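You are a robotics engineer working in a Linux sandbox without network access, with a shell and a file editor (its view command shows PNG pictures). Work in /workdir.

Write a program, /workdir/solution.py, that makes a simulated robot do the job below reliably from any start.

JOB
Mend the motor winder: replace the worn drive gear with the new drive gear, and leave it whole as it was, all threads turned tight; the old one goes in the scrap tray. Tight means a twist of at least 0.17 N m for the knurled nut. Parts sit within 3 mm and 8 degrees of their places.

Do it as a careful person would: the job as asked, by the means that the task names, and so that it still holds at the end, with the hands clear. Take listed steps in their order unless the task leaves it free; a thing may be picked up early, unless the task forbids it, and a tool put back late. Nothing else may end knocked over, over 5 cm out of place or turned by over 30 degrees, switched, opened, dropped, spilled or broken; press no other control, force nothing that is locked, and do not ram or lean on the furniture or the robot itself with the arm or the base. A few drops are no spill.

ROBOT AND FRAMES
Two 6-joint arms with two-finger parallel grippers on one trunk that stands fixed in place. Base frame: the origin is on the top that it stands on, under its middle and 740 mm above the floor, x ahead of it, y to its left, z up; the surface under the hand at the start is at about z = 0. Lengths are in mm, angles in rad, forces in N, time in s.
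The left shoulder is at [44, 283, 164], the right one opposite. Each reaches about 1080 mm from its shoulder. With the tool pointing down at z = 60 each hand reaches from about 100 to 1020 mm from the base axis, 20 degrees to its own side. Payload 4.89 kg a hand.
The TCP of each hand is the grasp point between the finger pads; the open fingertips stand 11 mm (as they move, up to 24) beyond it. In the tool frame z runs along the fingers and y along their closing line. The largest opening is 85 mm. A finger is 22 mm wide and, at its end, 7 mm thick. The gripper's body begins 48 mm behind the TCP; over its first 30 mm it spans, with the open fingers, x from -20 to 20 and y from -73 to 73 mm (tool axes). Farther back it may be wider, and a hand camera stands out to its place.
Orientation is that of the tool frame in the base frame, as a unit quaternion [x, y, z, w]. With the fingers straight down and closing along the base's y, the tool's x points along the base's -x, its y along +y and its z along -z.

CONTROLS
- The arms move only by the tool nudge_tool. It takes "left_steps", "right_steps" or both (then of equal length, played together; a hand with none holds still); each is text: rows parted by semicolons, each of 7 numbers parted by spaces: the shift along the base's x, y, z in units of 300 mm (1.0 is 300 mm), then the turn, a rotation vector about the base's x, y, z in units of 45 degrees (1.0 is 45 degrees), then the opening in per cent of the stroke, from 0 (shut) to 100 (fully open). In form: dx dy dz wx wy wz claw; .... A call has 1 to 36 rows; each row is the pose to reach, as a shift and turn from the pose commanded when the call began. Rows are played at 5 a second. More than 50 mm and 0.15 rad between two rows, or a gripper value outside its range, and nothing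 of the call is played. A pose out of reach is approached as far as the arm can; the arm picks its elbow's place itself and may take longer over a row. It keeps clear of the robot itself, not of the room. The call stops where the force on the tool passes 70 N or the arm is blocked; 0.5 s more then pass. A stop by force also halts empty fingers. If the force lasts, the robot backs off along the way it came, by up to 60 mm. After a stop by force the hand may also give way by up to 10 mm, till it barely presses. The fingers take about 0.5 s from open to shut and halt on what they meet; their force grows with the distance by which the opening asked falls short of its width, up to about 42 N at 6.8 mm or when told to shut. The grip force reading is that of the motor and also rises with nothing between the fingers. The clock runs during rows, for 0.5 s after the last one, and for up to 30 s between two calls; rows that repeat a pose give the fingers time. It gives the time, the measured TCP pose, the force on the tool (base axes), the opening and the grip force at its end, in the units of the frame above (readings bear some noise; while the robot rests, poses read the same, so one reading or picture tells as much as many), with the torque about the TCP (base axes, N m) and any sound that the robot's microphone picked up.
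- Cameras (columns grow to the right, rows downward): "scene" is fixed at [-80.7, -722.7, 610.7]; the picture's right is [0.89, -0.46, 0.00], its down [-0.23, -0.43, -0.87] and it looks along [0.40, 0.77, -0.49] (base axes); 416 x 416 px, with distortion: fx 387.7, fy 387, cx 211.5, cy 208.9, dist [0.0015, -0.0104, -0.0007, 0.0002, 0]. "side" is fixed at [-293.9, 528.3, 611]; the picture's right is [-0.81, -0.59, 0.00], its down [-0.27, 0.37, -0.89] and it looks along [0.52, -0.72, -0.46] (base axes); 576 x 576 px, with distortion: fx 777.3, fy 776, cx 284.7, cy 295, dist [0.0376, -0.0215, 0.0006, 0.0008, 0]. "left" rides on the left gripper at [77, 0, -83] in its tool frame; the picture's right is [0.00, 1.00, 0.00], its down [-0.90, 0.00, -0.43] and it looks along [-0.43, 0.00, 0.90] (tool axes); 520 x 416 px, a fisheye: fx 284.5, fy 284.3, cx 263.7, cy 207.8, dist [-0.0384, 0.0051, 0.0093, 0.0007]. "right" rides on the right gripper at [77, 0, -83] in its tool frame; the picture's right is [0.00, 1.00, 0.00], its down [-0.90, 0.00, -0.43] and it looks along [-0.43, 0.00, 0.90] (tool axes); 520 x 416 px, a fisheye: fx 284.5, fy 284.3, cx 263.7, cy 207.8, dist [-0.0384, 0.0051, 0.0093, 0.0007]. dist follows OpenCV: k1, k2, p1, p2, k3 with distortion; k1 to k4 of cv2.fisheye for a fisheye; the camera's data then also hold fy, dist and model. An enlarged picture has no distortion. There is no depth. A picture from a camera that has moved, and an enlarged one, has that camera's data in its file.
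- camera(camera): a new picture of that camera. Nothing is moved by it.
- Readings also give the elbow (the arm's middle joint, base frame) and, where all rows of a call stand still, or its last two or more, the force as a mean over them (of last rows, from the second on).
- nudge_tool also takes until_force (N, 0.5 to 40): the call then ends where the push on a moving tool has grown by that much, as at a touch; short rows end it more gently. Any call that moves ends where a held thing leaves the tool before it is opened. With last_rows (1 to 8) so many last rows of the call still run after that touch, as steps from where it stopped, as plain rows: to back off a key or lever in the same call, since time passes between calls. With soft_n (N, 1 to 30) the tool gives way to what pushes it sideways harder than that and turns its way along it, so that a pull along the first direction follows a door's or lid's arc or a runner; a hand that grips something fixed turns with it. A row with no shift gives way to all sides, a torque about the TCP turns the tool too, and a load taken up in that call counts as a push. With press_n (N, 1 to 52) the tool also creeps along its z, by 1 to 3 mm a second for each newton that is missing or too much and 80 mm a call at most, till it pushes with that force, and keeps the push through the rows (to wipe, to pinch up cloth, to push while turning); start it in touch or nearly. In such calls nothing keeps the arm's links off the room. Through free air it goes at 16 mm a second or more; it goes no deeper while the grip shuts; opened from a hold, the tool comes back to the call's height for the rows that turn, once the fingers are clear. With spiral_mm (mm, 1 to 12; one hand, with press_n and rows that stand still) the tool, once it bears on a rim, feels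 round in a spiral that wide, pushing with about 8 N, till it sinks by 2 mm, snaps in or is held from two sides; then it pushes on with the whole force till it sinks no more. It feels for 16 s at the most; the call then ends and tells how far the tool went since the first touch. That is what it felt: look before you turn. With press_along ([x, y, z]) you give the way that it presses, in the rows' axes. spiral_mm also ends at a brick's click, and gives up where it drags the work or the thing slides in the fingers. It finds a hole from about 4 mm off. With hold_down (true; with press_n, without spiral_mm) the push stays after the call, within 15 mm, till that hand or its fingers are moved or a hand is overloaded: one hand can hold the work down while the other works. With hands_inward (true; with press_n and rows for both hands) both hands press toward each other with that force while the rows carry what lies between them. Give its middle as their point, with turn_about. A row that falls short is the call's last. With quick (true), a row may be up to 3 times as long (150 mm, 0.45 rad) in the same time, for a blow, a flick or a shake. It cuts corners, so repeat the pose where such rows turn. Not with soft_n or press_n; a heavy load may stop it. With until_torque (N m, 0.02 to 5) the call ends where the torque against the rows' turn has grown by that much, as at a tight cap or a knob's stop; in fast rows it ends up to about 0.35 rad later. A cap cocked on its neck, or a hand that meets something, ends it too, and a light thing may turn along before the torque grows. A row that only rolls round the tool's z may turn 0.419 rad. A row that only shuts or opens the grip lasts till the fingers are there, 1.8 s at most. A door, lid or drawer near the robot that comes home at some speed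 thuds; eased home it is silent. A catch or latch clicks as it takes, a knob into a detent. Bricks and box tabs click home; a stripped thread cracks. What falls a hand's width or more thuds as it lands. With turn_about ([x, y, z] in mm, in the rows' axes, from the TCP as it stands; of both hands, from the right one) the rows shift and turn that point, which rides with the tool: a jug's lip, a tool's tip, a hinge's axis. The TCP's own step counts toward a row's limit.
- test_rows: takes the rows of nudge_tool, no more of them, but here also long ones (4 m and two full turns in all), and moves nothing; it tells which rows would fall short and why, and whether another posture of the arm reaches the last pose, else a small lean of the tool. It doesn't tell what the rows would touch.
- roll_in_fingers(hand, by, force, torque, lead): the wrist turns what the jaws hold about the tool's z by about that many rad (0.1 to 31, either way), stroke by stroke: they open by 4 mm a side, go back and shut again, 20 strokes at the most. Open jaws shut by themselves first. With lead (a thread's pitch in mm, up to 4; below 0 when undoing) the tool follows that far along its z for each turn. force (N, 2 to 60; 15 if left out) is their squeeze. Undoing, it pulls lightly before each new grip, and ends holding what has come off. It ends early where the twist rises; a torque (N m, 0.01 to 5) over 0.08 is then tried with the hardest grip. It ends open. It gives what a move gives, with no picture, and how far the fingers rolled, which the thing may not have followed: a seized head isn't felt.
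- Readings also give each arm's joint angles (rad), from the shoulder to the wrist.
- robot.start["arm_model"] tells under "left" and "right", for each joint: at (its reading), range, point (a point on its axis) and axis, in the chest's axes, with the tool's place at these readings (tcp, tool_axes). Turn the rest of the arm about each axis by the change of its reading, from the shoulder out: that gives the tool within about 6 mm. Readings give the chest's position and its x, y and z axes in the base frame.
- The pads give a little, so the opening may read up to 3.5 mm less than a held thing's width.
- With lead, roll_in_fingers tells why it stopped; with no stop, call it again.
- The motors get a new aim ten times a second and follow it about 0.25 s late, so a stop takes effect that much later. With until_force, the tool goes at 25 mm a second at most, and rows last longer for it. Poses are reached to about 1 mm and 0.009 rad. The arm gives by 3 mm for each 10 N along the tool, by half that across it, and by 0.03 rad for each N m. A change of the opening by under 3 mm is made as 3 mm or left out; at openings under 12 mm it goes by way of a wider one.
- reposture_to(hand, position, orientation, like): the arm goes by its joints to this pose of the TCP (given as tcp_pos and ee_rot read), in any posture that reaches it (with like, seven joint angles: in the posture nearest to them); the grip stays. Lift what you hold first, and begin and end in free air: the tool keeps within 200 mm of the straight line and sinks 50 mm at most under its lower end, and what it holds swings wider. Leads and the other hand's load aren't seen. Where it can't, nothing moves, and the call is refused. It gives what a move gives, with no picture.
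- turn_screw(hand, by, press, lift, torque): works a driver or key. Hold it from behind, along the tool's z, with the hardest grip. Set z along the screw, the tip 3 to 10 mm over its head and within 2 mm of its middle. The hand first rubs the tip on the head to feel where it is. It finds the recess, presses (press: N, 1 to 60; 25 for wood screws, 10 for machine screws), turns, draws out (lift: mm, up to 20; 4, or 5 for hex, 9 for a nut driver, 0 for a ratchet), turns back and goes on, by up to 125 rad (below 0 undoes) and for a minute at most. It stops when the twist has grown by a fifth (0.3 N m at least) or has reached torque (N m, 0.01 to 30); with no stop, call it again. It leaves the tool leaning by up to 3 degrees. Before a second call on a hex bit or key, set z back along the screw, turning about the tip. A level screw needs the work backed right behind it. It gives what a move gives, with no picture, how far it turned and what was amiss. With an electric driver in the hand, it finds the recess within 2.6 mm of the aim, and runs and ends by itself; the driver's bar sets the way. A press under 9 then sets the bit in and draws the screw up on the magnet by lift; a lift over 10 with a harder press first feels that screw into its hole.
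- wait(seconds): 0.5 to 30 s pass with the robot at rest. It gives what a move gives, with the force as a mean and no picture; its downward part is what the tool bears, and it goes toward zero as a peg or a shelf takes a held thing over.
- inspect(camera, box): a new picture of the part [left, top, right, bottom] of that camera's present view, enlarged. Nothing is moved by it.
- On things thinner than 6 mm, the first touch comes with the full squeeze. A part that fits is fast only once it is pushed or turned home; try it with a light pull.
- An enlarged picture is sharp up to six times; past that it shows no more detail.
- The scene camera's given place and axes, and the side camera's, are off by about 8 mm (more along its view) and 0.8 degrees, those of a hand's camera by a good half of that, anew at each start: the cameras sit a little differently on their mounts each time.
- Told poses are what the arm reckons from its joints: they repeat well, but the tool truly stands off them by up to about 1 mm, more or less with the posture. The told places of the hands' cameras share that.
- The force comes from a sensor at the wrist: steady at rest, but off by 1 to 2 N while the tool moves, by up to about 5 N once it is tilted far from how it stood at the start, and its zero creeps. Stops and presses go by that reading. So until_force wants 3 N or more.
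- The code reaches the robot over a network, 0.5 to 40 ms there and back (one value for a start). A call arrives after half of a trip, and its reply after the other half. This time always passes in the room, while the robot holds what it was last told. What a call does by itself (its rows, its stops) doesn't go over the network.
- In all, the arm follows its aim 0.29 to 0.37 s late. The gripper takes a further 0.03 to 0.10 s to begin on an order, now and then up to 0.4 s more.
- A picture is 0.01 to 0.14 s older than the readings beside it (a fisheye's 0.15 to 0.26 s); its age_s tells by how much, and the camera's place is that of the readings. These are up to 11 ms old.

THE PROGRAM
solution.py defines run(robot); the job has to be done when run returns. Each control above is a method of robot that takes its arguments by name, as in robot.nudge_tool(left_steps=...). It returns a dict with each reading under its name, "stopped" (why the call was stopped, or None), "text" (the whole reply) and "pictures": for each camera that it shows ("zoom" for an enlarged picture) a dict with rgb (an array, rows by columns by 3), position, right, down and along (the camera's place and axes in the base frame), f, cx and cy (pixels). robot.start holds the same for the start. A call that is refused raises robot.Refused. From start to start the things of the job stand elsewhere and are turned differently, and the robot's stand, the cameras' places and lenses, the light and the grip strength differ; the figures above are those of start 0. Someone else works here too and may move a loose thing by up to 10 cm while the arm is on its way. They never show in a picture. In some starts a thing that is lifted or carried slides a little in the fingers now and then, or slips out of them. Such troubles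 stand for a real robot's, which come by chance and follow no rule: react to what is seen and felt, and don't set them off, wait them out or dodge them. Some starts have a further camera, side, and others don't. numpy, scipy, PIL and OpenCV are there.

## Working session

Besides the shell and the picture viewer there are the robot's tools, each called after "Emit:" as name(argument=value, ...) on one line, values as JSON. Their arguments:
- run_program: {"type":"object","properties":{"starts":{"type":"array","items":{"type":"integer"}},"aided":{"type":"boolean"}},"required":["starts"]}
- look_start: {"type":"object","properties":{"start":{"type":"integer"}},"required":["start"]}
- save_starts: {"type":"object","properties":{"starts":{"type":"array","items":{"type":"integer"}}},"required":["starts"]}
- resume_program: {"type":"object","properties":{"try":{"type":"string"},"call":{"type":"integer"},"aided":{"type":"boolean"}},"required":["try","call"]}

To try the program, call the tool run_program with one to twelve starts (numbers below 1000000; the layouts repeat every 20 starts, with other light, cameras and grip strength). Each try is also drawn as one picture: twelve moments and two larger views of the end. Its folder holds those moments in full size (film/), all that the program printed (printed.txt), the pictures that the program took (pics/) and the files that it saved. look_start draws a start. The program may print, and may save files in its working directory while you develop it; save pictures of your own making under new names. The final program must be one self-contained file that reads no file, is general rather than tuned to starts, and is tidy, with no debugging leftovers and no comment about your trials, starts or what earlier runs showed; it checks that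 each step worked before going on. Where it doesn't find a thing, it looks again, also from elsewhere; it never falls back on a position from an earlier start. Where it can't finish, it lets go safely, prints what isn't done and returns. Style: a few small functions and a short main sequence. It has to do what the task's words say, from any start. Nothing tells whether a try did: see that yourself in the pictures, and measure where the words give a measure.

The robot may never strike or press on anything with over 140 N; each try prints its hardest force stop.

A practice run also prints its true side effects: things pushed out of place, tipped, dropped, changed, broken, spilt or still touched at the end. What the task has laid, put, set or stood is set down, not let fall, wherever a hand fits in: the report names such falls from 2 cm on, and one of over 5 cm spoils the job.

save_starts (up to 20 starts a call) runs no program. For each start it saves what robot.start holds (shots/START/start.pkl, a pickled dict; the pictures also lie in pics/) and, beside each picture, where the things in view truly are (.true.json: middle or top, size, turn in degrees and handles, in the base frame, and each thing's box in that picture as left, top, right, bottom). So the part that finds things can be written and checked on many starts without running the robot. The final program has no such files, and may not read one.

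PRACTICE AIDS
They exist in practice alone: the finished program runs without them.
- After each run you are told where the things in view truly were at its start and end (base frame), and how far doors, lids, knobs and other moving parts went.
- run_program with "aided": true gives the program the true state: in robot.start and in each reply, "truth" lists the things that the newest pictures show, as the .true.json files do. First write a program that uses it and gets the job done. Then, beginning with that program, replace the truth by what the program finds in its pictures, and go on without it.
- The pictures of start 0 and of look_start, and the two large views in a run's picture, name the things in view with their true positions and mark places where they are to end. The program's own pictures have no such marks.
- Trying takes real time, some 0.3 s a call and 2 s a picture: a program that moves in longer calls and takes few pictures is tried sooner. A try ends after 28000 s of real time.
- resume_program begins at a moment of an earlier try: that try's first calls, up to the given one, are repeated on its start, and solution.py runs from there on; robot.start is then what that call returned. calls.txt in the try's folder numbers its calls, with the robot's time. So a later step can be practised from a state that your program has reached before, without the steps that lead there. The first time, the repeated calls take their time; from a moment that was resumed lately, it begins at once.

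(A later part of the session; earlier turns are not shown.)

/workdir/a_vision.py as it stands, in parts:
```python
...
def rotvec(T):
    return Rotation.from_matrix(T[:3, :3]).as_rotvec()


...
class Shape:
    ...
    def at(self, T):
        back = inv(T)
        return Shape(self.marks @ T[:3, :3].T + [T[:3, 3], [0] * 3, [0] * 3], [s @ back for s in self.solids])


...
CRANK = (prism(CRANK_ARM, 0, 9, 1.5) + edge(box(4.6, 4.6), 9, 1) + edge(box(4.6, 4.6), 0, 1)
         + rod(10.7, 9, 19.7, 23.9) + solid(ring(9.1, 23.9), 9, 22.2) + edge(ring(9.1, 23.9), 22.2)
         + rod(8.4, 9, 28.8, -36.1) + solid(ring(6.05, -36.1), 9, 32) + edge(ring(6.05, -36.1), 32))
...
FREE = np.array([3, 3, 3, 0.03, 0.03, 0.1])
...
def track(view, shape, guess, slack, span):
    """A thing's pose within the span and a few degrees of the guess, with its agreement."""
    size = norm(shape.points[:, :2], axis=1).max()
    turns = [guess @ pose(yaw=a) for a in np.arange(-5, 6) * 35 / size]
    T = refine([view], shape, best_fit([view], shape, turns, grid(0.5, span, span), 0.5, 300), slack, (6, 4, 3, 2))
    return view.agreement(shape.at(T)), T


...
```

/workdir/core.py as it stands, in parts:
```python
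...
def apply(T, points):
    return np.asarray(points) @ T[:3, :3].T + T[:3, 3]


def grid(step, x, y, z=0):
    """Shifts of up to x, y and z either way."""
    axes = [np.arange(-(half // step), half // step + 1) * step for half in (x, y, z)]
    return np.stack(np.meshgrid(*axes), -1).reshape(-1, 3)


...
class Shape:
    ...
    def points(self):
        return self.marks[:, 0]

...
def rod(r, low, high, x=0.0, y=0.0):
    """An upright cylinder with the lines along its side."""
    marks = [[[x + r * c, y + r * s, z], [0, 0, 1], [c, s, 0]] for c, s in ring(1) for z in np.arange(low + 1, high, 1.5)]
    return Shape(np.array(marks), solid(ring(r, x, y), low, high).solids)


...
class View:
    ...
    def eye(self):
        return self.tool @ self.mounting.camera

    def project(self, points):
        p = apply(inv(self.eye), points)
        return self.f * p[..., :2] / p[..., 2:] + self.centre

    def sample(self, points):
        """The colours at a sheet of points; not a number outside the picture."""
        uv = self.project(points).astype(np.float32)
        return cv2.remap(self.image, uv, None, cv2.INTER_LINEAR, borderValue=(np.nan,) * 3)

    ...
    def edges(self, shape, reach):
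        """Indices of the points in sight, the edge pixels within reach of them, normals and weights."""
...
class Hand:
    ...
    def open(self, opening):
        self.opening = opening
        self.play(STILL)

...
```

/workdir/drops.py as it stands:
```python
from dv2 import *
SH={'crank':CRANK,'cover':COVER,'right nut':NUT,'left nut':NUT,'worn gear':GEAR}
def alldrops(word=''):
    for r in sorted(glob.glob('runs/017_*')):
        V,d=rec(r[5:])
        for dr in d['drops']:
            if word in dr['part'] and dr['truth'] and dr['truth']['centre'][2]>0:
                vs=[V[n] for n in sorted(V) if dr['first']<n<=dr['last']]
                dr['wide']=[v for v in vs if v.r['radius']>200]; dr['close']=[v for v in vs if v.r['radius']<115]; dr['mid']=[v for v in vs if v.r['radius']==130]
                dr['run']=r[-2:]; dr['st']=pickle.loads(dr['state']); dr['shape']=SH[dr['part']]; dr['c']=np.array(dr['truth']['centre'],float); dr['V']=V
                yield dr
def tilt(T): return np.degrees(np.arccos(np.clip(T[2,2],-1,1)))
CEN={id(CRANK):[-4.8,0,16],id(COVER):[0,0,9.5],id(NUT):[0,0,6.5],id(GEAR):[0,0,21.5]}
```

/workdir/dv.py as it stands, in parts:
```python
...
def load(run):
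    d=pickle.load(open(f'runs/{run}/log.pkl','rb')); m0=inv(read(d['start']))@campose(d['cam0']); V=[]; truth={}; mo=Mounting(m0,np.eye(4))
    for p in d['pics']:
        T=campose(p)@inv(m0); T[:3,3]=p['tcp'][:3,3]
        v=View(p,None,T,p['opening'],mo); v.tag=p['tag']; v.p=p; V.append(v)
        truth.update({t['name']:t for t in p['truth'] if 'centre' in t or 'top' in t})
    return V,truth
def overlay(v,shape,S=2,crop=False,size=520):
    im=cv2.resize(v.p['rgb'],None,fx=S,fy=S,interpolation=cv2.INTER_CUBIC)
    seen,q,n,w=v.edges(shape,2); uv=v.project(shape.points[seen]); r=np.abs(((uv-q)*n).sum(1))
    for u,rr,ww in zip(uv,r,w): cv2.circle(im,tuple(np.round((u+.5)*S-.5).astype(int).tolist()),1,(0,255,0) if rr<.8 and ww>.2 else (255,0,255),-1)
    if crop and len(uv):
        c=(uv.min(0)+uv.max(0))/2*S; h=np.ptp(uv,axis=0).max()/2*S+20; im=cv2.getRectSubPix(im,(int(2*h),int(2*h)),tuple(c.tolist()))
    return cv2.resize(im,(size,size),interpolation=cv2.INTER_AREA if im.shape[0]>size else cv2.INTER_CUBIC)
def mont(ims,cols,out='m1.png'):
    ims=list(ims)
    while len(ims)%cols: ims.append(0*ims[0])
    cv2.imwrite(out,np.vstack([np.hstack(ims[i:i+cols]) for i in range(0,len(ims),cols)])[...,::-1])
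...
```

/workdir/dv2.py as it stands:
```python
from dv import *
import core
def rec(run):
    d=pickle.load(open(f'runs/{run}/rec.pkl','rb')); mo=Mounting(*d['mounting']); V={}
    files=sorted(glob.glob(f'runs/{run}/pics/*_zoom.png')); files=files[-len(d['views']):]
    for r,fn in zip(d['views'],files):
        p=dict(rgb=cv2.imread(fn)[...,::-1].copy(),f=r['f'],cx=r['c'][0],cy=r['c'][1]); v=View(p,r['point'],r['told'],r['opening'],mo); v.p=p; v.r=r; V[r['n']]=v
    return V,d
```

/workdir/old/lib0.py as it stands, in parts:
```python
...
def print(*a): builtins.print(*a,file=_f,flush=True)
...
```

```bash
cd /workdir && diff <(sed -n '/^CRANK/,/^TRAY/p' old/a_016.py) <(sed -n '/^CRANK_ARM/,/^TRAY/p' a_vision.py); cat > t8.py <<'E'
from dv2 import *
ims=[]
for r in sorted(glob.glob('runs/01[56]_*')):
    V,d=rec(r[5:])
    for f in d['fits']:
        if f['shape']=='CRANK' and 'see_held' in f['who']:
            v=V[f['n']]; q,T=track(v,CRANK,f['guess'],FREE,5)
            print(r[5:],f['n'],'old %.2f'%f['q'],(inv(f['guess'])@f['T'])[:3,3],np.degrees(rotvec(inv(f['guess'])@f['T'])),'new %.2f'%q,(inv(f['guess'])@T)[:3,3],np.degrees(rotvec(inv(f['guess'])@T)))
            if len(ims)<4 and norm((T-f['T'])[:3,3])>1: ims+= [overlay(v,CRANK.at(f['T'])),overlay(v,CRANK.at(T))]
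mont(ims,2)
E
python t8.py
```

```text
1,9c1,13
< CRANK_ARM = np.array([[23.9, 11.05], [-36.1, 7.57], [-36.1, -7.57], [23.9, -11.05]])
< CRANK = (prism(CRANK_ARM, 0, 9, 1.5) + edge(box(4.6, 4.6), 9, 1)
<          + solid(ring(10.7, 23.9), 0, 19.7) + solid(ring(9.1, 23.9), 0, 22.2) + edge(ring(9.1, 23.9), 22.2)
<          + solid(ring(8.4, -36.1), 0, 28.8) + solid(ring(6.05, -36.1), 0, 32) + edge(ring(6.05, -36.1), 32))
< NUT = prism(ring(12.5, corners=12), 4, 13, 1.2) + edge(ring(3.4, corners=16), 13)
< COVER = (prism(box(17, 82), 0, 4.7) + prism(box(11.6, 11.6, 0, 20), 4.7, 18.5) + edge(ring(7.5, 0, -22), 4.7)
<          + edge(ring(3.6, 0, 72, 16), 4.7) + edge(ring(3.6, 0, -72, 16), 4.7))
< GEAR = (solid(ring(22), 0, 8) + edge(teeth(), 8) + solid(ring(7), 0, 33) + edge(ring(6.4), 33.2)
<         + prism(box(4.3, 4.3), 33.2, 42.9, 0.8))
---
> CRANK_ARM = np.r_[ring(11.05, 23.9, corners=16)[np.arange(-4, 5)], ring(7.57, -36.1, corners=16)[4:13]]
> CRANK = (prism(CRANK_ARM, 0, 9, 1.5) + edge(box(4.6, 4.6), 9, 1) + edge(box(4.6, 4.6), 0, 1)
>          + rod(10.7, 9, 19.7, 23.9) + solid(ring(9.1, 23.9), 9, 22.2) + edge(ring(9.1, 23.9), 22.2)
>          + rod(8.4, 9, 28.8, -36.1) + solid(ring(6.05, -36.1), 9, 32) + edge(ring(6.05, -36.1), 32))
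> NUT = (prism(ring(12.5, corners=12), 4, 13, 1.2) + rod(12.3, 4, 13)[slice(None)] + edge(ring(3.4, corners=16), 13)
>        + rod(6.5, 0, 4) + edge(ring(6.5), 0) + edge(ring(3.4, corners=16), 0))
> NUT.solids.pop(1)
> COVER = prism(box(17, 82), 0, 4.7) + prism(box(11.6, 11.6, 0, 20), 4.7, 18.5)
> for z in (0, 4.7):
>     COVER += edge(ring(7.5, 0, -22), z) + edge(ring(3.6, 0, 72, 16), z) + edge(ring(3.6, 0, -72, 16), z)
> HUB = (rod(7, 8, 33) + edge(ring(6.4), 33.2) + prism(box(4.3, 4.3), 33.2, 42.9, 0.8) + edge(ring(3.2, corners=16), 0))
> GEAR = HUB + solid(ring(26), 0, 8) + edge(teeth(), 8) + edge(teeth(), 0)
> BLANK = HUB + prism(ring(24, corners=48), 0, 8, 1)
015_start20 37 old 0.73 [ 2.77  0.4  -0.51] [-0.01 -0.86  0.46] new 0.66 [ 3.22  0.29 -0.89] [-0.47 -0.88  0.27]
015_start22 37 old 0.79 [ 0.16  0.18 -0.01] [ 0.23  0.51 -0.18] new 0.64 [ 2.04  0.17 -1.52] [-0.03 -0.29 -0.31]
015_start22 427 old 0.74 [ 0.18  0.2  -0.18] [-0.27  0.17  0.35] new 0.67 [ 1.55  0.25 -1.25] [-0.22 -0.49  0.08]
015_start23 37 old 0.61 [ 0.67 -0.34 -0.32] [-0.5   0.16 -0.44] new 0.66 [ 0.81 -0.24 -0.46] [-0.54  0.1  -0.12]
015_start23 388 old 0.74 [ 0.48  0.07 -0.44] [-0.03 -0.1   0.05] new 0.75 [ 0.43  0.1  -0.42] [-0.22 -0.06  0.29]
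015_start25 37 old 0.70 [ 0.55  0.13 -0.62] [0.74 0.42 0.55] new 0.66 [ 0.64  0.07 -0.66] [0.93 0.36 0.23]
015_start25 402 old 0.74 [ 0.54  0.74 -0.42] [-0.05 -0.07  0.69] new 0.67 [ 0.76  0.76 -0.65] [-0.16 -0.17  0.85]
015_start26 37 old 0.70 [-0.12  0.33  0.1 ] [0.2  0.41 0.45] new 0.71 [ 0.21  0.34 -0.22] [0.21 0.24 0.46]
015_start26 410 old 0.66 [ 0.64 -0.18  0.03] [ 0.1   0.03 -0.31] new 0.68 [ 0.69 -0.2  -0.05] [-0.01  0.02 -0.25]
015_start27 37 old 0.67 [-0.66 -0.11  0.52] [-0.02  0.62  0.43] new 0.63 [ 0.05 -0.08 -0.16] [0.28 0.4  0.47]
015_start27 385 old 0.72 [-0.01  0.2  -0.21] [-0.3   0.02  0.28] new 0.61 [ 0.18  0.3  -0.55] [-0.76  0.    0.86]
016_start24 37 old 0.75 [-0.12  0.35 -0.15] [0.61 0.97 1.22] new 0.72 [ 0.23  0.35 -0.46] [0.62 0.81 1.28]
016_start24 393 old 0.76 [ 0.05  0.07 -0.26] [0.07 0.1  0.28] new 0.74 [ 0.12  0.06 -0.34] [-0.02  0.06  0.35]
016_start28 37 old 0.74 [ 4.19  0.37 -0.5 ] [ 0.32 -1.66  0.08] new 0.68 [ 4.56  0.36 -0.82] [ 0.34 -1.83  0.12]
016_start28 387 old 0.71 [-0.02  0.36  0.09] [-0.02  0.13  0.46] new 0.65 [ 0.41  0.35 -0.29] [ 0.03 -0.08  0.46]
016_start29 37 old 0.73 [-0.01  0.38  0.11] [0.92 0.6  0.29] new 0.62 [ 1.07  0.33 -0.83] [0.76 0.11 0.16]
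016_start29 408 old 0.73 [-0.08 -0.38 -0.11] [ 0.31  0.26 -0.24] new 0.66 [ 0.41 -0.38 -0.52] [ 0.32  0.01 -0.23]
016_start30 37 old 0.68 [-0.26  0.07  0.03] [0.16 0.57 0.27] new 0.61 [ 0.65  0.06 -0.8 ] [0.04 0.12 0.09]
016_start32 37 old 0.69 [-0.11  0.54 -0.1 ] [0.24 0.83 0.67] new 0.65 [ 0.19  0.46 -0.43] [0.5  0.69 0.22]
016_start32 378 old 0.75 [ 3.68 -0.11 -0.5 ] [-0.03 -1.64 -0.13] new 0.68 [ 4.22 -0.05 -1.02] [-0.15 -1.92  0.02]
016_start33 37 old 0.75 [ 0.29 -0.24 -0.15] [0.54 0.32 0.03] new 0.74 [ 0.56 -0.23 -0.39] [0.48 0.19 0.13]
016_start33 378 old 0.77 [ 0.31  0.46 -0.17] [0.32 0.06 0.43] new 0.74 [ 0.52  0.46 -0.36] [ 0.19 -0.06  0.56]
016_start34 37 old 0.75 [-0.69  0.24  0.29] [-0.04  0.75  0.5 ] new 0.79 [-0.33  0.31 -0.08] [0.09 0.51 0.49]
016_start34 392 old 0.80 [-0.03 -0.45 -0.3 ] [-0.21  0.04 -0.19] new 0.80 [ 0.08 -0.45 -0.4 ] [-0.15 -0.02 -0.27]
016_start35 37 old 0.76 [-0.09 -0.14 -0.1 ] [-0.86  0.3  -0.15] new 0.78 [ 0.12 -0.14 -0.3 ] [-0.68  0.17 -0.33]
016_start35 384 old 0.78 [-0.03  0.06 -0.37] [-0.11 -0.22  0.28] new 0.75 [-0.15  0.04 -0.3 ] [ 0.2  -0.12 -0.02]
016_start36 37 old 0.78 [0.02 0.25 0.05] [0.08 0.89 0.56] new 0.66 [ 0.45  0.27 -0.32] [0.22 0.67 0.51]
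016_start36 384 old 0.76 [ 0.08 -0.29 -0.26] [-0.    0.18 -0.3 ] new 0.70 [ 0.42 -0.29 -0.55] [ 0.03  0.01 -0.39]
016_start37 37 old 0.77 [ 0.44 -0.14 -0.24] [-0.23  0.34 -0.46] new 0.75 [ 0.4  -0.17 -0.2 ] [-0.1   0.36 -0.61]
016_start37 381 old 0.76 [ 0.31 -0.96 -0.27] [-0.1   0.06 -0.64] new 0.77 [ 0.33 -0.98 -0.3 ] [ 0.03  0.06 -0.77]
016_start38 37 old 0.80 [ 0.29 -0.57 -0.1 ] [-0.31  0.12 -0.26] new 0.80 [ 0.36 -0.59 -0.16] [-0.28  0.07 -0.33]
016_start38 380 old 0.79 [ 0.   -0.15 -0.35] [ 0.3  -0.17  0.6 ] new 0.76 [-0.11 -0.23 -0.26] [ 0.56 -0.09  0.25]
016_start39 37 old 0.32 [-0.75 -1.31  1.9 ] [-1.64  0.11  3.33] new 0.33 [-2.13 -0.36  2.8 ] [-0.96  0.47  2.45]
016_start39 40 old 0.28 [-0.32 -1.01  1.35] [-0.29 -0.21  2.3 ] new 0.51 [ 6.04  1.34 -0.55] [-0.5  -0.11  1.73]
016_start39 46 old 0.31 [-2.86 -1.54  4.12] [-1.24  0.62  2.99] new 0.46 [2.99 1.52 1.19] [0.61 1.68 1.06]
```

View /workdir/m1.png

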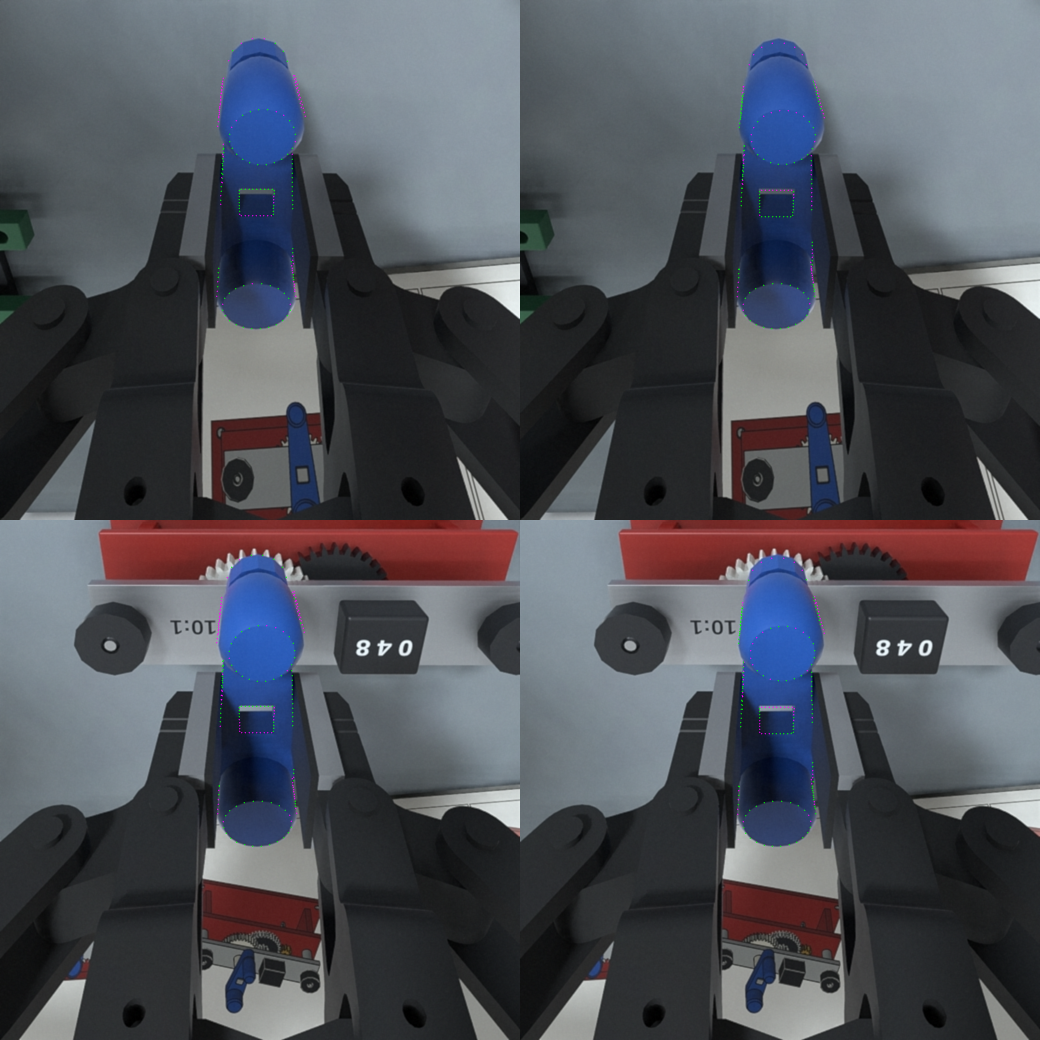

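```bash
cd /workdir && cat > t8.py <<'E'
from drops import *
G=pickle.load(open('gt_crank.pkl','rb')); ims=[]
for dr in alldrops('crank'):
    T=G.get((dr['run'],dr['last']))
    if T is None or not 80<tilt(T)<100: continue
    for v in dr['close']:
        e=apply(inv(T),v.eye[:3,3]); e/=norm(e)
        if abs(e[1])>.9 and len(ims)<6:
            s=grid(.1,50,20).reshape(401,1001,3); s=np.dstack([s[...,0]-3,0*s[...,0],s[...,1]+16])
            im=np.nan_to_num(v.sample(apply(T,s))).clip(0,255).astype(np.uint8)[::-1].copy()
            im=(255*(im/255)**.7).astype(np.uint8)
            for z in range(0,36,4): cv2.line(im,(0,400-(z+4)*10),(8,400-(z+4)*10),(255,255,0),1); cv2.putText(im,str(z),(10,404-(z+4)*10),0,.35,(255,255,0))
            for x0,r,lo,hi in((-36.1,8.4,9,28.8),(23.9,10.7,9,19.7)):
                cv2.rectangle(im,(int((x0-r+53)*10),int(400-(lo+4)*10)),(int((x0+r+53)*10),int(400-(hi+4)*10)),(0,255,0),1)
            ims.append(im); print(dr['run'],e)
mont(ims,2)
E
python t8.py
```

```text
Traceback (most recent call last):
  File "/workdir/t8.py", line 9, in <module>
    s=grid(.1,50,20).reshape(401,1001,3); s=np.dstack([s[...,0]-3,0*s[...,0],s[...,1]+16])
ValueError: cannot reshape array of size 1195803 into shape (401,1001,3)
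```

View /workdir/m1.png

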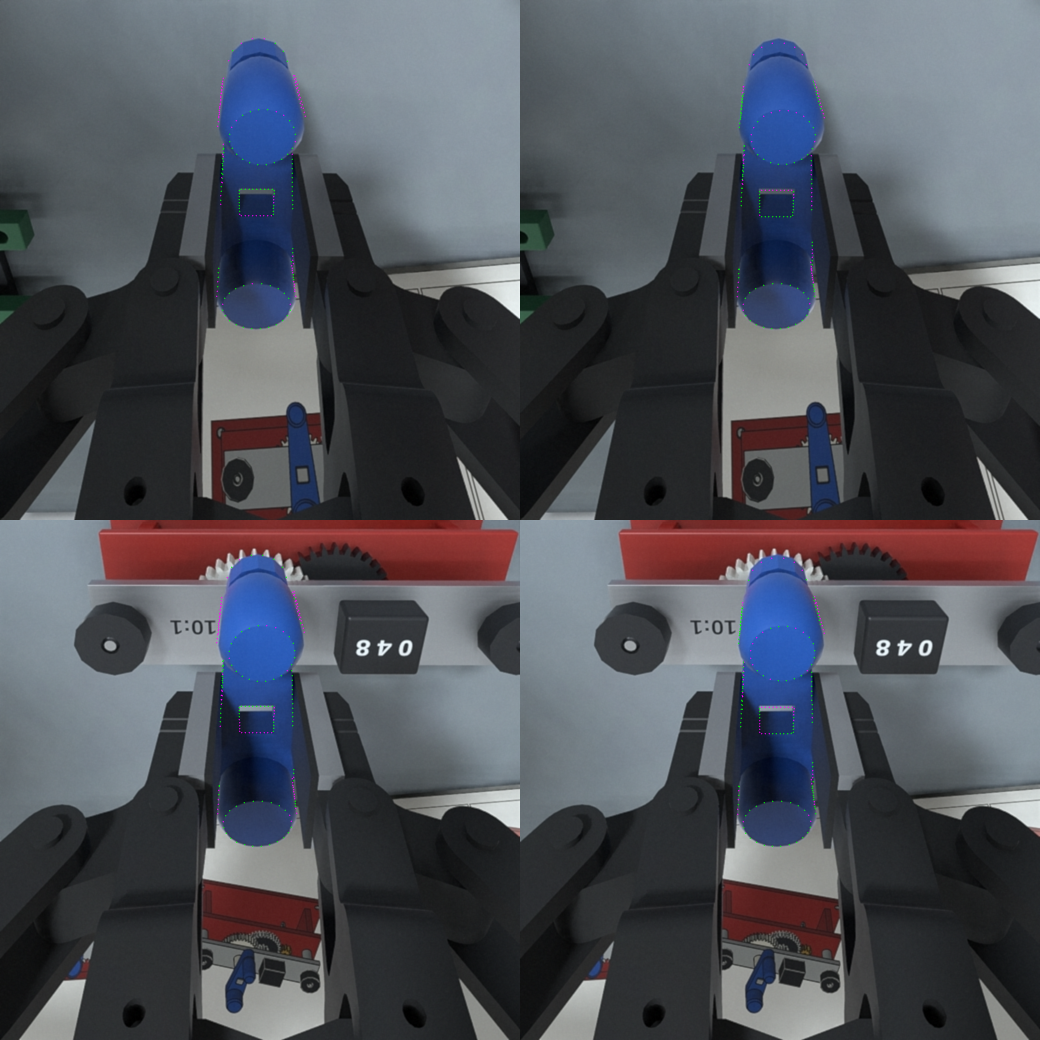

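```bash
cd /workdir && sed -i 's/grid(.1,50,20).reshape(401,1001,3)/grid(1,500,200).reshape(401,1001,3)*.1/' t8.py && python t8.py
```

```text
42 [-0.11 -0.99  0.12]
42 [-0.15 -0.96 -0.21]
42 [ 0.19 -0.95 -0.25]
48 [0.29 0.96 0.04]
48 [ 0.03  0.98 -0.19]
48 [-0.2   0.98  0.06]
```

View /workdir/m1.png

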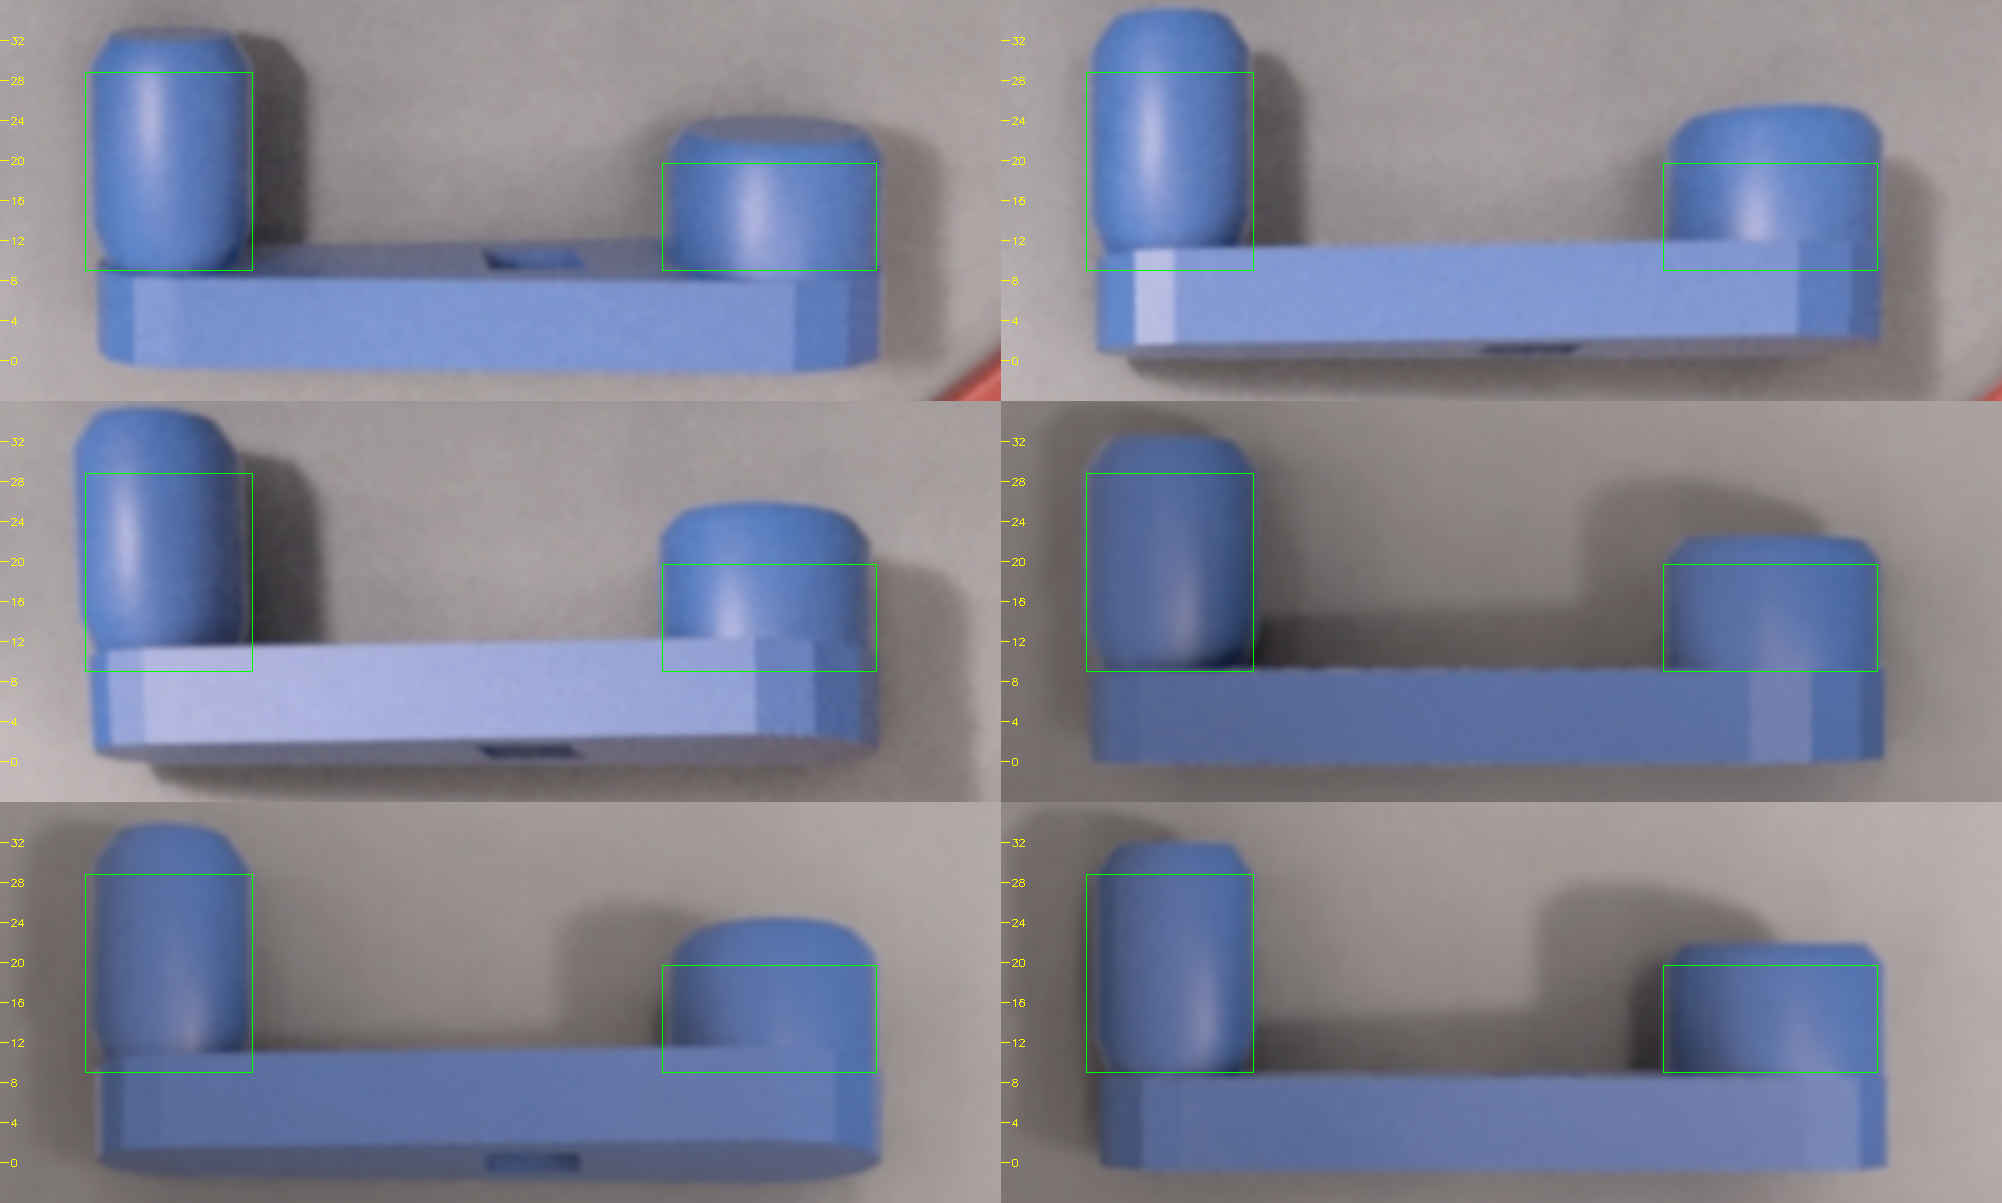

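```bash
cd /workdir && cat > t8.py <<'E'
from dv2 import *
H=[];Wt=[]
for r in sorted(glob.glob('runs/01[56]_*')):
    V,d=rec(r[5:])
    for f in d['fits']:
        if f['shape']=='CRANK' and f['q']>.6:
            v=V[f['n']]
            for L,(rr,lo,hi,x) in ((H,(7.9,13,28,-36.1)),(Wt,(10.4,9,19.7,23.9))):
                s=rod(rr,lo,hi,x).at(f['T']); seen,found,n,w=v.edges(s,5)
                if len(seen)<4: continue
                out=v.project(s.points[seen]+s.marks[seen,2])-v.project(s.points[seen])
                off=((found-v.project(s.points[seen]))*n).sum(1)/(out*n).sum(1)
                side=np.sign((out[:,0]))
                if min((w[side==k]>.3).sum() for k in(-1,1))>2: L.append(['see_held' in f['who'],rr+np.mean([np.median(off[(side==k)&(w>.3)]) for k in(-1,1)])])
for L in (H,Wt):
    L=np.array(L)
    for h in(0,1): print(h,(L[:,0]==h).sum(),(L[:,0]==h).any() and np.percentile(L[L[:,0]==h,1],[10,25,50,75,90]))
E
python t8.py
```

```text
0 2 [7.85 7.87 7.92 7.96 7.99]
1 20 [7.9  7.98 8.03 8.07 8.13]
0 36 [10.46 10.49 10.51 10.56 10.59]
1 29 [10.36 10.46 10.55 10.66 10.77]
```

```bash
cd /workdir && cat t6.py && cat > t8.py <<'E'
from drops import *
for w in ('crank','nut','cover','gear'):
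    G=pickle.load(open(f'gt_{w}.pkl','rb'))
    for dr in alldrops(w):
        W=dr['st']['things']['winder'][0]; t=dr['truth']; T=G.get((dr['run'],dr['last']))
        print(w,dr['run'],dr['last'],apply(inv(W),dr['c']).round().astype(int),'tilt',t['tilt'],t['foot_top_z'],'gt',T is not None and (round(tilt(T)),T[2,:3].round(2).tolist()),len(dr['close']))
E
python t8.py
```

```text
from drops import *
import itertools
word=sys.argv[1]; ims=[]; out={}
for dr in alldrops(word):
    sh=dr['shape']; t=dr['truth']['tilt']; vs=dr['close']
    if len(vs)<2: continue
    co=BLANK if sh is GEAR else sh
    dirs={id(CRANK):(0,30,90,150,180,210,270,330),id(COVER):(0,90,180,270),id(NUT):(0,),id(GEAR):(0,)}[id(sh)]
    poses=[pose(*dr['c'],yaw)@motion([0,0,0,np.radians(t),0,0])@pose(yaw=a)@pose(*-np.array(CEN[id(sh)])) for yaw in np.arange(0,360,3 if sh is COVER else 6) for a in (dirs if t>1 else [0])]
    T=best_fit(vs,co,poses,grid(2,2,2,2),2)
    for blur in (2,1.2,1.2,.7):
        T=best_fit(vs,co,[moved(T,co,[0,0,0,*v]) for v in grid(1,1,1,1)*blur/norm(np.ptp(co.points,axis=0))*2.5],grid(blur,blur,blur,blur),blur)
    T=best_fit(vs,sh,[T@pose(yaw=a) for a in (np.arange(0,90,1.5) if sh is GEAR else np.arange(0,30,3) if sh is NUT else [0])],grid(.5,1,1,1),.5,400)
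    T=refine(vs,sh,T,FREE,(6,4,3,2))
    print(dr['run'],dr['part'],t,'%.0f'%tilt(T),apply(T,CEN[id(sh)])-dr['c'],np.array([v.agreement(sh.at(T)) for v in vs]),'low %.1f'%apply(T,sh.points)[:,2].min())
    out[dr['run'],dr['last']]=T
    if t>1: ims+=[overlay(v,sh.at(T),S=3,crop=True,size=320) for v in vs[:int(sys.argv[2])]]
mont(ims[:25],5); pickle.dump(out,open(f'gt_{word}.pkl','wb'))
crank 40 65 [ -1 -16  75] tilt 126 [54.0, 95.0] gt (126, [0.05, 0.81, -0.58]) 3
crank 41 65 [-1 -5 64] tilt 180 [48.0, 80.0] gt (178, [-0.0, 0.03, -1.0]) 3
crank 42 59 [-85  41  10] tilt 90 [-3.0, 23.0] gt (97, [0.05, -0.99, -0.12]) 3
crank 43 59 [75 25 17] tilt 161 [-11.0, 46.0] gt (161, [-0.3, -0.13, -0.94]) 3
crank 45 59 [-167  -20   16] tilt 0 [0.0, 32.0] gt (1, [-0.01, -0.0, 1.0]) 3
crank 46 65 [-53  72  18] tilt 18 [-1.0, 37.0] gt (18, [0.02, -0.3, 0.95]) 3
crank 48 59 [149 -33  10] tilt 90 [-3.0, 23.0] gt (90, [0.06, 1.0, 0.0]) 3
crank 50 65 [  51 -107   10] tilt 90 [-3.0, 23.0] gt (90, [0.05, -1.0, 0.0]) 3
crank 53 59 [-77 -39  10] tilt 90 [-3.0, 23.0] gt (90, [0.05, -1.0, -0.0]) 3
crank 55 59 [-126  -59   16] tilt 0 [0.0, 32.0] gt (1, [-0.01, -0.0, 1.0]) 3
crank 57 59 [-92 -37  10] tilt 90 [-3.0, 23.0] gt (90, [0.05, 1.0, -0.0]) 3
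crank 59 59 [-103   13   10] tilt 90 [-3.0, 23.0] gt (90, [0.04, 1.0, -0.01]) 3
nut 40 144 [ -83 -117    7] tilt 180 [0.0, 13.0] gt (180, [-0.0, 0.0, -1.0]) 3
nut 40 220 [  2 286   7] tilt 180 [0.0, 13.0] gt (179, [0.01, -0.01, -1.0]) 2
nut 41 271 [110  24   7] tilt 180 [0.0, 13.0] gt (180, [0.0, -0.0, -1.0]) 3
nut 42 138 [165 -53   7] tilt 0 [0.0, 13.0] gt (0, [-0.0, 0.0, 1.0]) 3
nut 42 183 [ 100 -224   12] tilt 90 [-5.0, 28.0] gt (90, [0.01, 1.0, 0.0]) 3
nut 42 256 [-100   39    7] tilt 0 [0.0, 13.0] gt (0, [0.01, -0.0, 1.0]) 3
nut 43 138 [ -44 -135   12] tilt 90 [-5.0, 28.0] gt (90, [0.29, 0.96, 0.0]) 3
nut 43 220 [-28 112   7] tilt 180 [0.0, 13.0] gt (179, [0.01, 0.0, -1.0]) 3
nut 45 156 [ 54 -84   7] tilt 180 [0.0, 13.0] gt (180, [0.0, 0.0, -1.0]) 3
nut 45 235 [ 189 -130    7] tilt 180 [0.0, 13.0] gt (180, [0.0, -0.01, -1.0]) 3
nut 46 147 [ 16 -63  78] tilt 0 [71.0, 84.0] gt (0, [0.0, 0.01, 1.0]) 3
nut 46 226 [ 40 123  12] tilt 90 [-5.0, 28.0] gt (90, [0.14, 0.99, 0.0]) 3
nut 48 129 [-200  130    7] tilt 180 [0.0, 13.0] gt False 1
nut 48 205 [-45 157   7] tilt 0 [0.0, 13.0] gt (0, [0.0, 0.0, 1.0]) 3
nut 48 250 [180 237  12] tilt 90 [-5.0, 28.0] gt (90, [0.15, 0.99, 0.0]) 3
nut 50 144 [125 -28  12] tilt 90 [-5.0, 28.0] gt (90, [0.1, 1.0, 0.0]) 3
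nut 50 229 [-50  16   7] tilt 0 [0.0, 13.0] gt (0, [0.01, 0.0, 1.0]) 3
nut 53 144 [58 -3  7] tilt 180 [0.0, 13.0] gt (180, [0.0, -0.0, -1.0]) 3
nut 53 223 [74 73  7] tilt 0 [0.0, 13.0] gt (0, [0.0, 0.0, 1.0]) 3
nut 53 265 [ 95 118   7] tilt 180 [0.0, 13.0] gt (180, [0.0, 0.0, -1.0]) 3
nut 55 159 [-11 -58  78] tilt 0 [71.0, 84.0] gt (0, [0.0, 0.0, 1.0]) 3
nut 55 238 [-73  50   7] tilt 180 [0.0, 13.0] gt (180, [0.0, -0.0, -1.0]) 3
nut 57 144 [-15  -5  78] tilt 0 [71.0, 84.0] gt (0, [-0.0, -0.0, 1.0]) 3
nut 57 217 [232  22   9] tilt 22 [-2.0, 19.0] gt (22, [-0.01, 0.38, 0.93]) 3
nut 59 144 [-14 -59  78] tilt 0 [71.0, 84.0] gt (1, [-0.0, -0.01, 1.0]) 3
nut 59 223 [82 76  7] tilt 0 [0.0, 13.0] gt (0, [0.01, 0.0, 1.0]) 3
nut 59 265 [78 13  7] tilt 180 [0.0, 13.0] gt (180, [-0.0, -0.0, -1.0]) 3
cover 40 263 [68 11 15] tilt 110 [-5.0, 34.0] gt (107, [0.95, 0.0, -0.3]) 3
cover 41 308 [74 -9 15] tilt 110 [-5.0, 34.0] gt (107, [-0.95, 0.0, -0.3]) 3
cover 42 312 [64 -4 10] tilt 0 [0.0, 19.0] gt (0, [-0.0, -0.0, 1.0]) 3
cover 43 263 [37 53 35] tilt 15 [5.0, 65.0] gt (14, [0.0, 0.25, 0.97]) 3
cover 45 272 [-85  27  27] tilt 13 [0.0, 55.0] gt (12, [-0.05, -0.21, 0.98]) 3
cover 46 263 [105  22  14] tilt 6 [0.0, 29.0] gt (6, [0.1, 0.04, 0.99]) 3
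cover 48 287 [92 -6 15] tilt 110 [-5.0, 34.0] gt (110, [-0.94, 0.0, -0.34]) 3
cover 50 275 [121  -4  10] tilt 0 [0.0, 19.0] gt (0, [-0.0, 0.0, 1.0]) 3
cover 50 317 [97 48 15] tilt 110 [-5.0, 34.0] gt (101, [-0.98, -0.0, -0.19]) 3
cover 53 302 [-109 -100   15] tilt 110 [-5.0, 34.0] gt (105, [-0.96, -0.0, -0.27]) 3
cover 55 275 [75 -7 17] tilt 5 [0.0, 34.0] gt (5, [-0.0, -0.09, 1.0]) 3
cover 57 254 [-94  87  15] tilt 110 [-5.0, 34.0] gt (110, [-0.94, -0.0, -0.34]) 3
cover 59 308 [47 71 13] tilt 10 [0.0, 26.0] gt (9, [-0.16, -0.0, 0.99]) 3
gear 40 306 [-40  15  18] tilt 114 [-19.0, 54.0] gt (113, [0.91, 0.14, -0.4]) 3
gear 41 351 [-2 37 71] tilt 137 [36.0, 106.0] gt (144, [0.26, 0.52, -0.81]) 3
gear 42 362 [-105   10   23] tilt 97 [-11.0, 57.0] gt (97, [0.95, 0.29, -0.13]) 3
gear 43 306 [ 43 -68  17] tilt 114 [-17.0, 52.0] gt (114, [0.27, 0.87, -0.41]) 3
gear 45 315 [-53  34  15] tilt 120 [-26.0, 57.0] gt (120, [0.66, 0.57, -0.49]) 3
gear 46 300 [-72  18  15] tilt 121 [-23.0, 53.0] gt (121, [0.07, 0.86, -0.51]) 3
gear 48 324 [-97 102  22] tilt 0 [0.0, 43.0] gt (4, [0.08, -0.01, 1.0]) 3
gear 48 366 [-77 -41  14] tilt 122 [-19.0, 47.0] gt (122, [0.32, 0.78, -0.53]) 3
gear 50 360 [-34 -19  18] tilt 113 [-20.0, 55.0] gt (113, [0.27, 0.88, -0.39]) 3
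gear 53 345 [-62   8  15] tilt 118 [-27.0, 56.0] gt (119, [0.68, 0.56, -0.48]) 3
gear 55 312 [121 -51  30] tilt 26 [-4.0, 64.0] gt (19, [0.3, 0.11, 0.95]) 3
gear 57 297 [-30  35  18] tilt 113 [-20.0, 56.0] gt (113, [0.07, 0.92, -0.39]) 3
```

```bash
cd /workdir && python - <<'E'
import json,glob,collections
import numpy as np
D=collections.defaultdict(list)
for s in range(20):
    seen={}
    for f in glob.glob(f'shots/{s}/**/*.true.json',recursive=True):
        d=json.load(open(f)); d=d if isinstance(d,list) else d.get('things',d)
        for t in d: seen[t['name']]=t
    for n,t in seen.items(): D[n].append((t.get('centre') or t.get('top'),t.get('size'),t.get('yaw')))
for n,L in D.items():
    c=np.array([l[0] for l in L]); print(n,len(L),'x',c[:,0].min(),c[:,0].max(),'y',c[:,1].min(),c[:,1].max(),'size',L[0][1], 'yaw',[l[2] for l in L][:6])
E
ls runs/016_start39 | head -20
```

```text
double gear 20 x 202.0 252.0 y -30.0 120.0 size [51.0, 51.0, 17.0] yaw [-90.0, -90.0, -90.0, -90.0, -90.0, -90.0]
new drive gear 20 x 79.0 362.0 y -249.0 223.0 size [51.0, 51.0, 43.0] yaw [-25.0, 123.0, 83.0, -17.0, 39.0, 74.0]
winder cover 20 x 202.0 252.0 y -40.0 110.0 size [164.0, 34.0, 19.0] yaw [-90.0, -90.0, -90.0, -90.0, -90.0, -90.0]
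winder crank 20 x 197.0 247.0 y -62.0 88.0 size [79.0, 22.0, 32.0] yaw [180.0, 180.0, 180.0, 180.0, 180.0, 180.0]
knurled nut 20 x 202.0 252.0 y -112.0 38.0 size [25.0, 25.0, 13.0] yaw [-90.0, -90.0, -90.0, -90.0, -90.0, -90.0]
worn drive gear 20 x 202.0 252.0 y -62.0 88.0 size [51.0, 51.0, 43.0] yaw [-90.0, -90.0, -90.0, -90.0, -90.0, -90.0]
scrap tray 20 x 124.0 369.0 y -121.0 279.0 size [100.0, 90.0] yaw [82.0, -69.0, -75.0, 143.0, -155.0, -117.0]
winder leaflet 20 x 427.0 584.0 y -99.0 164.0 size [420.0, 193.0, 265.0] yaw [-90.0, -94.0, -83.0, -93.0, -87.0, -94.0]
clamp bar 18 x 357.0 407.0 y -365.0 -265.0 size [14.0, 172.0, 8.0] yaw [0.0, 0.0, 0.0, 0.0, 0.0, 0.0]
wing rib 12 x 242.0 292.0 y -436.0 -228.0 size [3.0, 102.0, 19.0] yaw [-90.0, -90.0, -90.0, -90.0, -90.0, -90.0]
root rib 8 x 242.0 292.0 y -409.0 -305.0 size [3.0, 102.0, 19.0] yaw [-90.0, -90.0, -90.0, -90.0, -90.0, -90.0]
winding hook 1 x 252.0 252.0 y 102.0 102.0 size None yaw [None]
calls.txt
film
film.png
log.txt
pics
printed.txt
rec.pkl
solution.py
```

Emit:
look_start(start=19)

```text
time: 0.0
left_tcp_pos: [523.4, 202.4, 350.6]
left_ee_rot: [0.0, 1.0, 0.0, 0.0]
left_force: [0.0, 0.0, 0.0]
left_torque: [0.0, 0.0, 0.0]
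left_opening: 85.0
left_finger_force: 0.2
left_joint angles: [0.175, 0.005, 0.0, 1.557, 1.56, 1.571, 0.175]
left_elbow: [61.1, 412.8, 589.0]
right_tcp_pos: [548.6, -262.6, 374.5]
right_ee_rot: [0.001, 1.0, 0.0, -0.001]
right_force: [0.0, 0.0, 0.0]
right_torque: [0.0, 0.0, 0.0]
right_opening: 85.0
right_finger_force: 0.1
right_joint angles: [0.047, 0.01, 0.0, 1.489, 1.499, 1.569, 0.049]
right_elbow: [63.9, -413.0, 589.0]
chest position: [0.2, -0.1, 164.1]
chest axes: [[1.0, -0.0002, 0.0], [0.0002, 1.0, 0.0], [0.0, 0.0, 1.0]]
pictures: runs/018_start19/pics/000_scene.png, runs/018_start19/pics/000_right.png, runs/018_start19/pics/000_left.png, runs/018_start19/pics/000_side.png
```

```bash
cd /workdir && python - <<'E'
import cv2,numpy as np
a=[cv2.resize(cv2.imread(f'runs/018_start19/pics/000_{n}.png'),(800,800),interpolation=cv2.INTER_CUBIC) for n in('scene','side')]
cv2.imwrite('m1.png',np.hstack(a))
E
```

```text
(no output)
```

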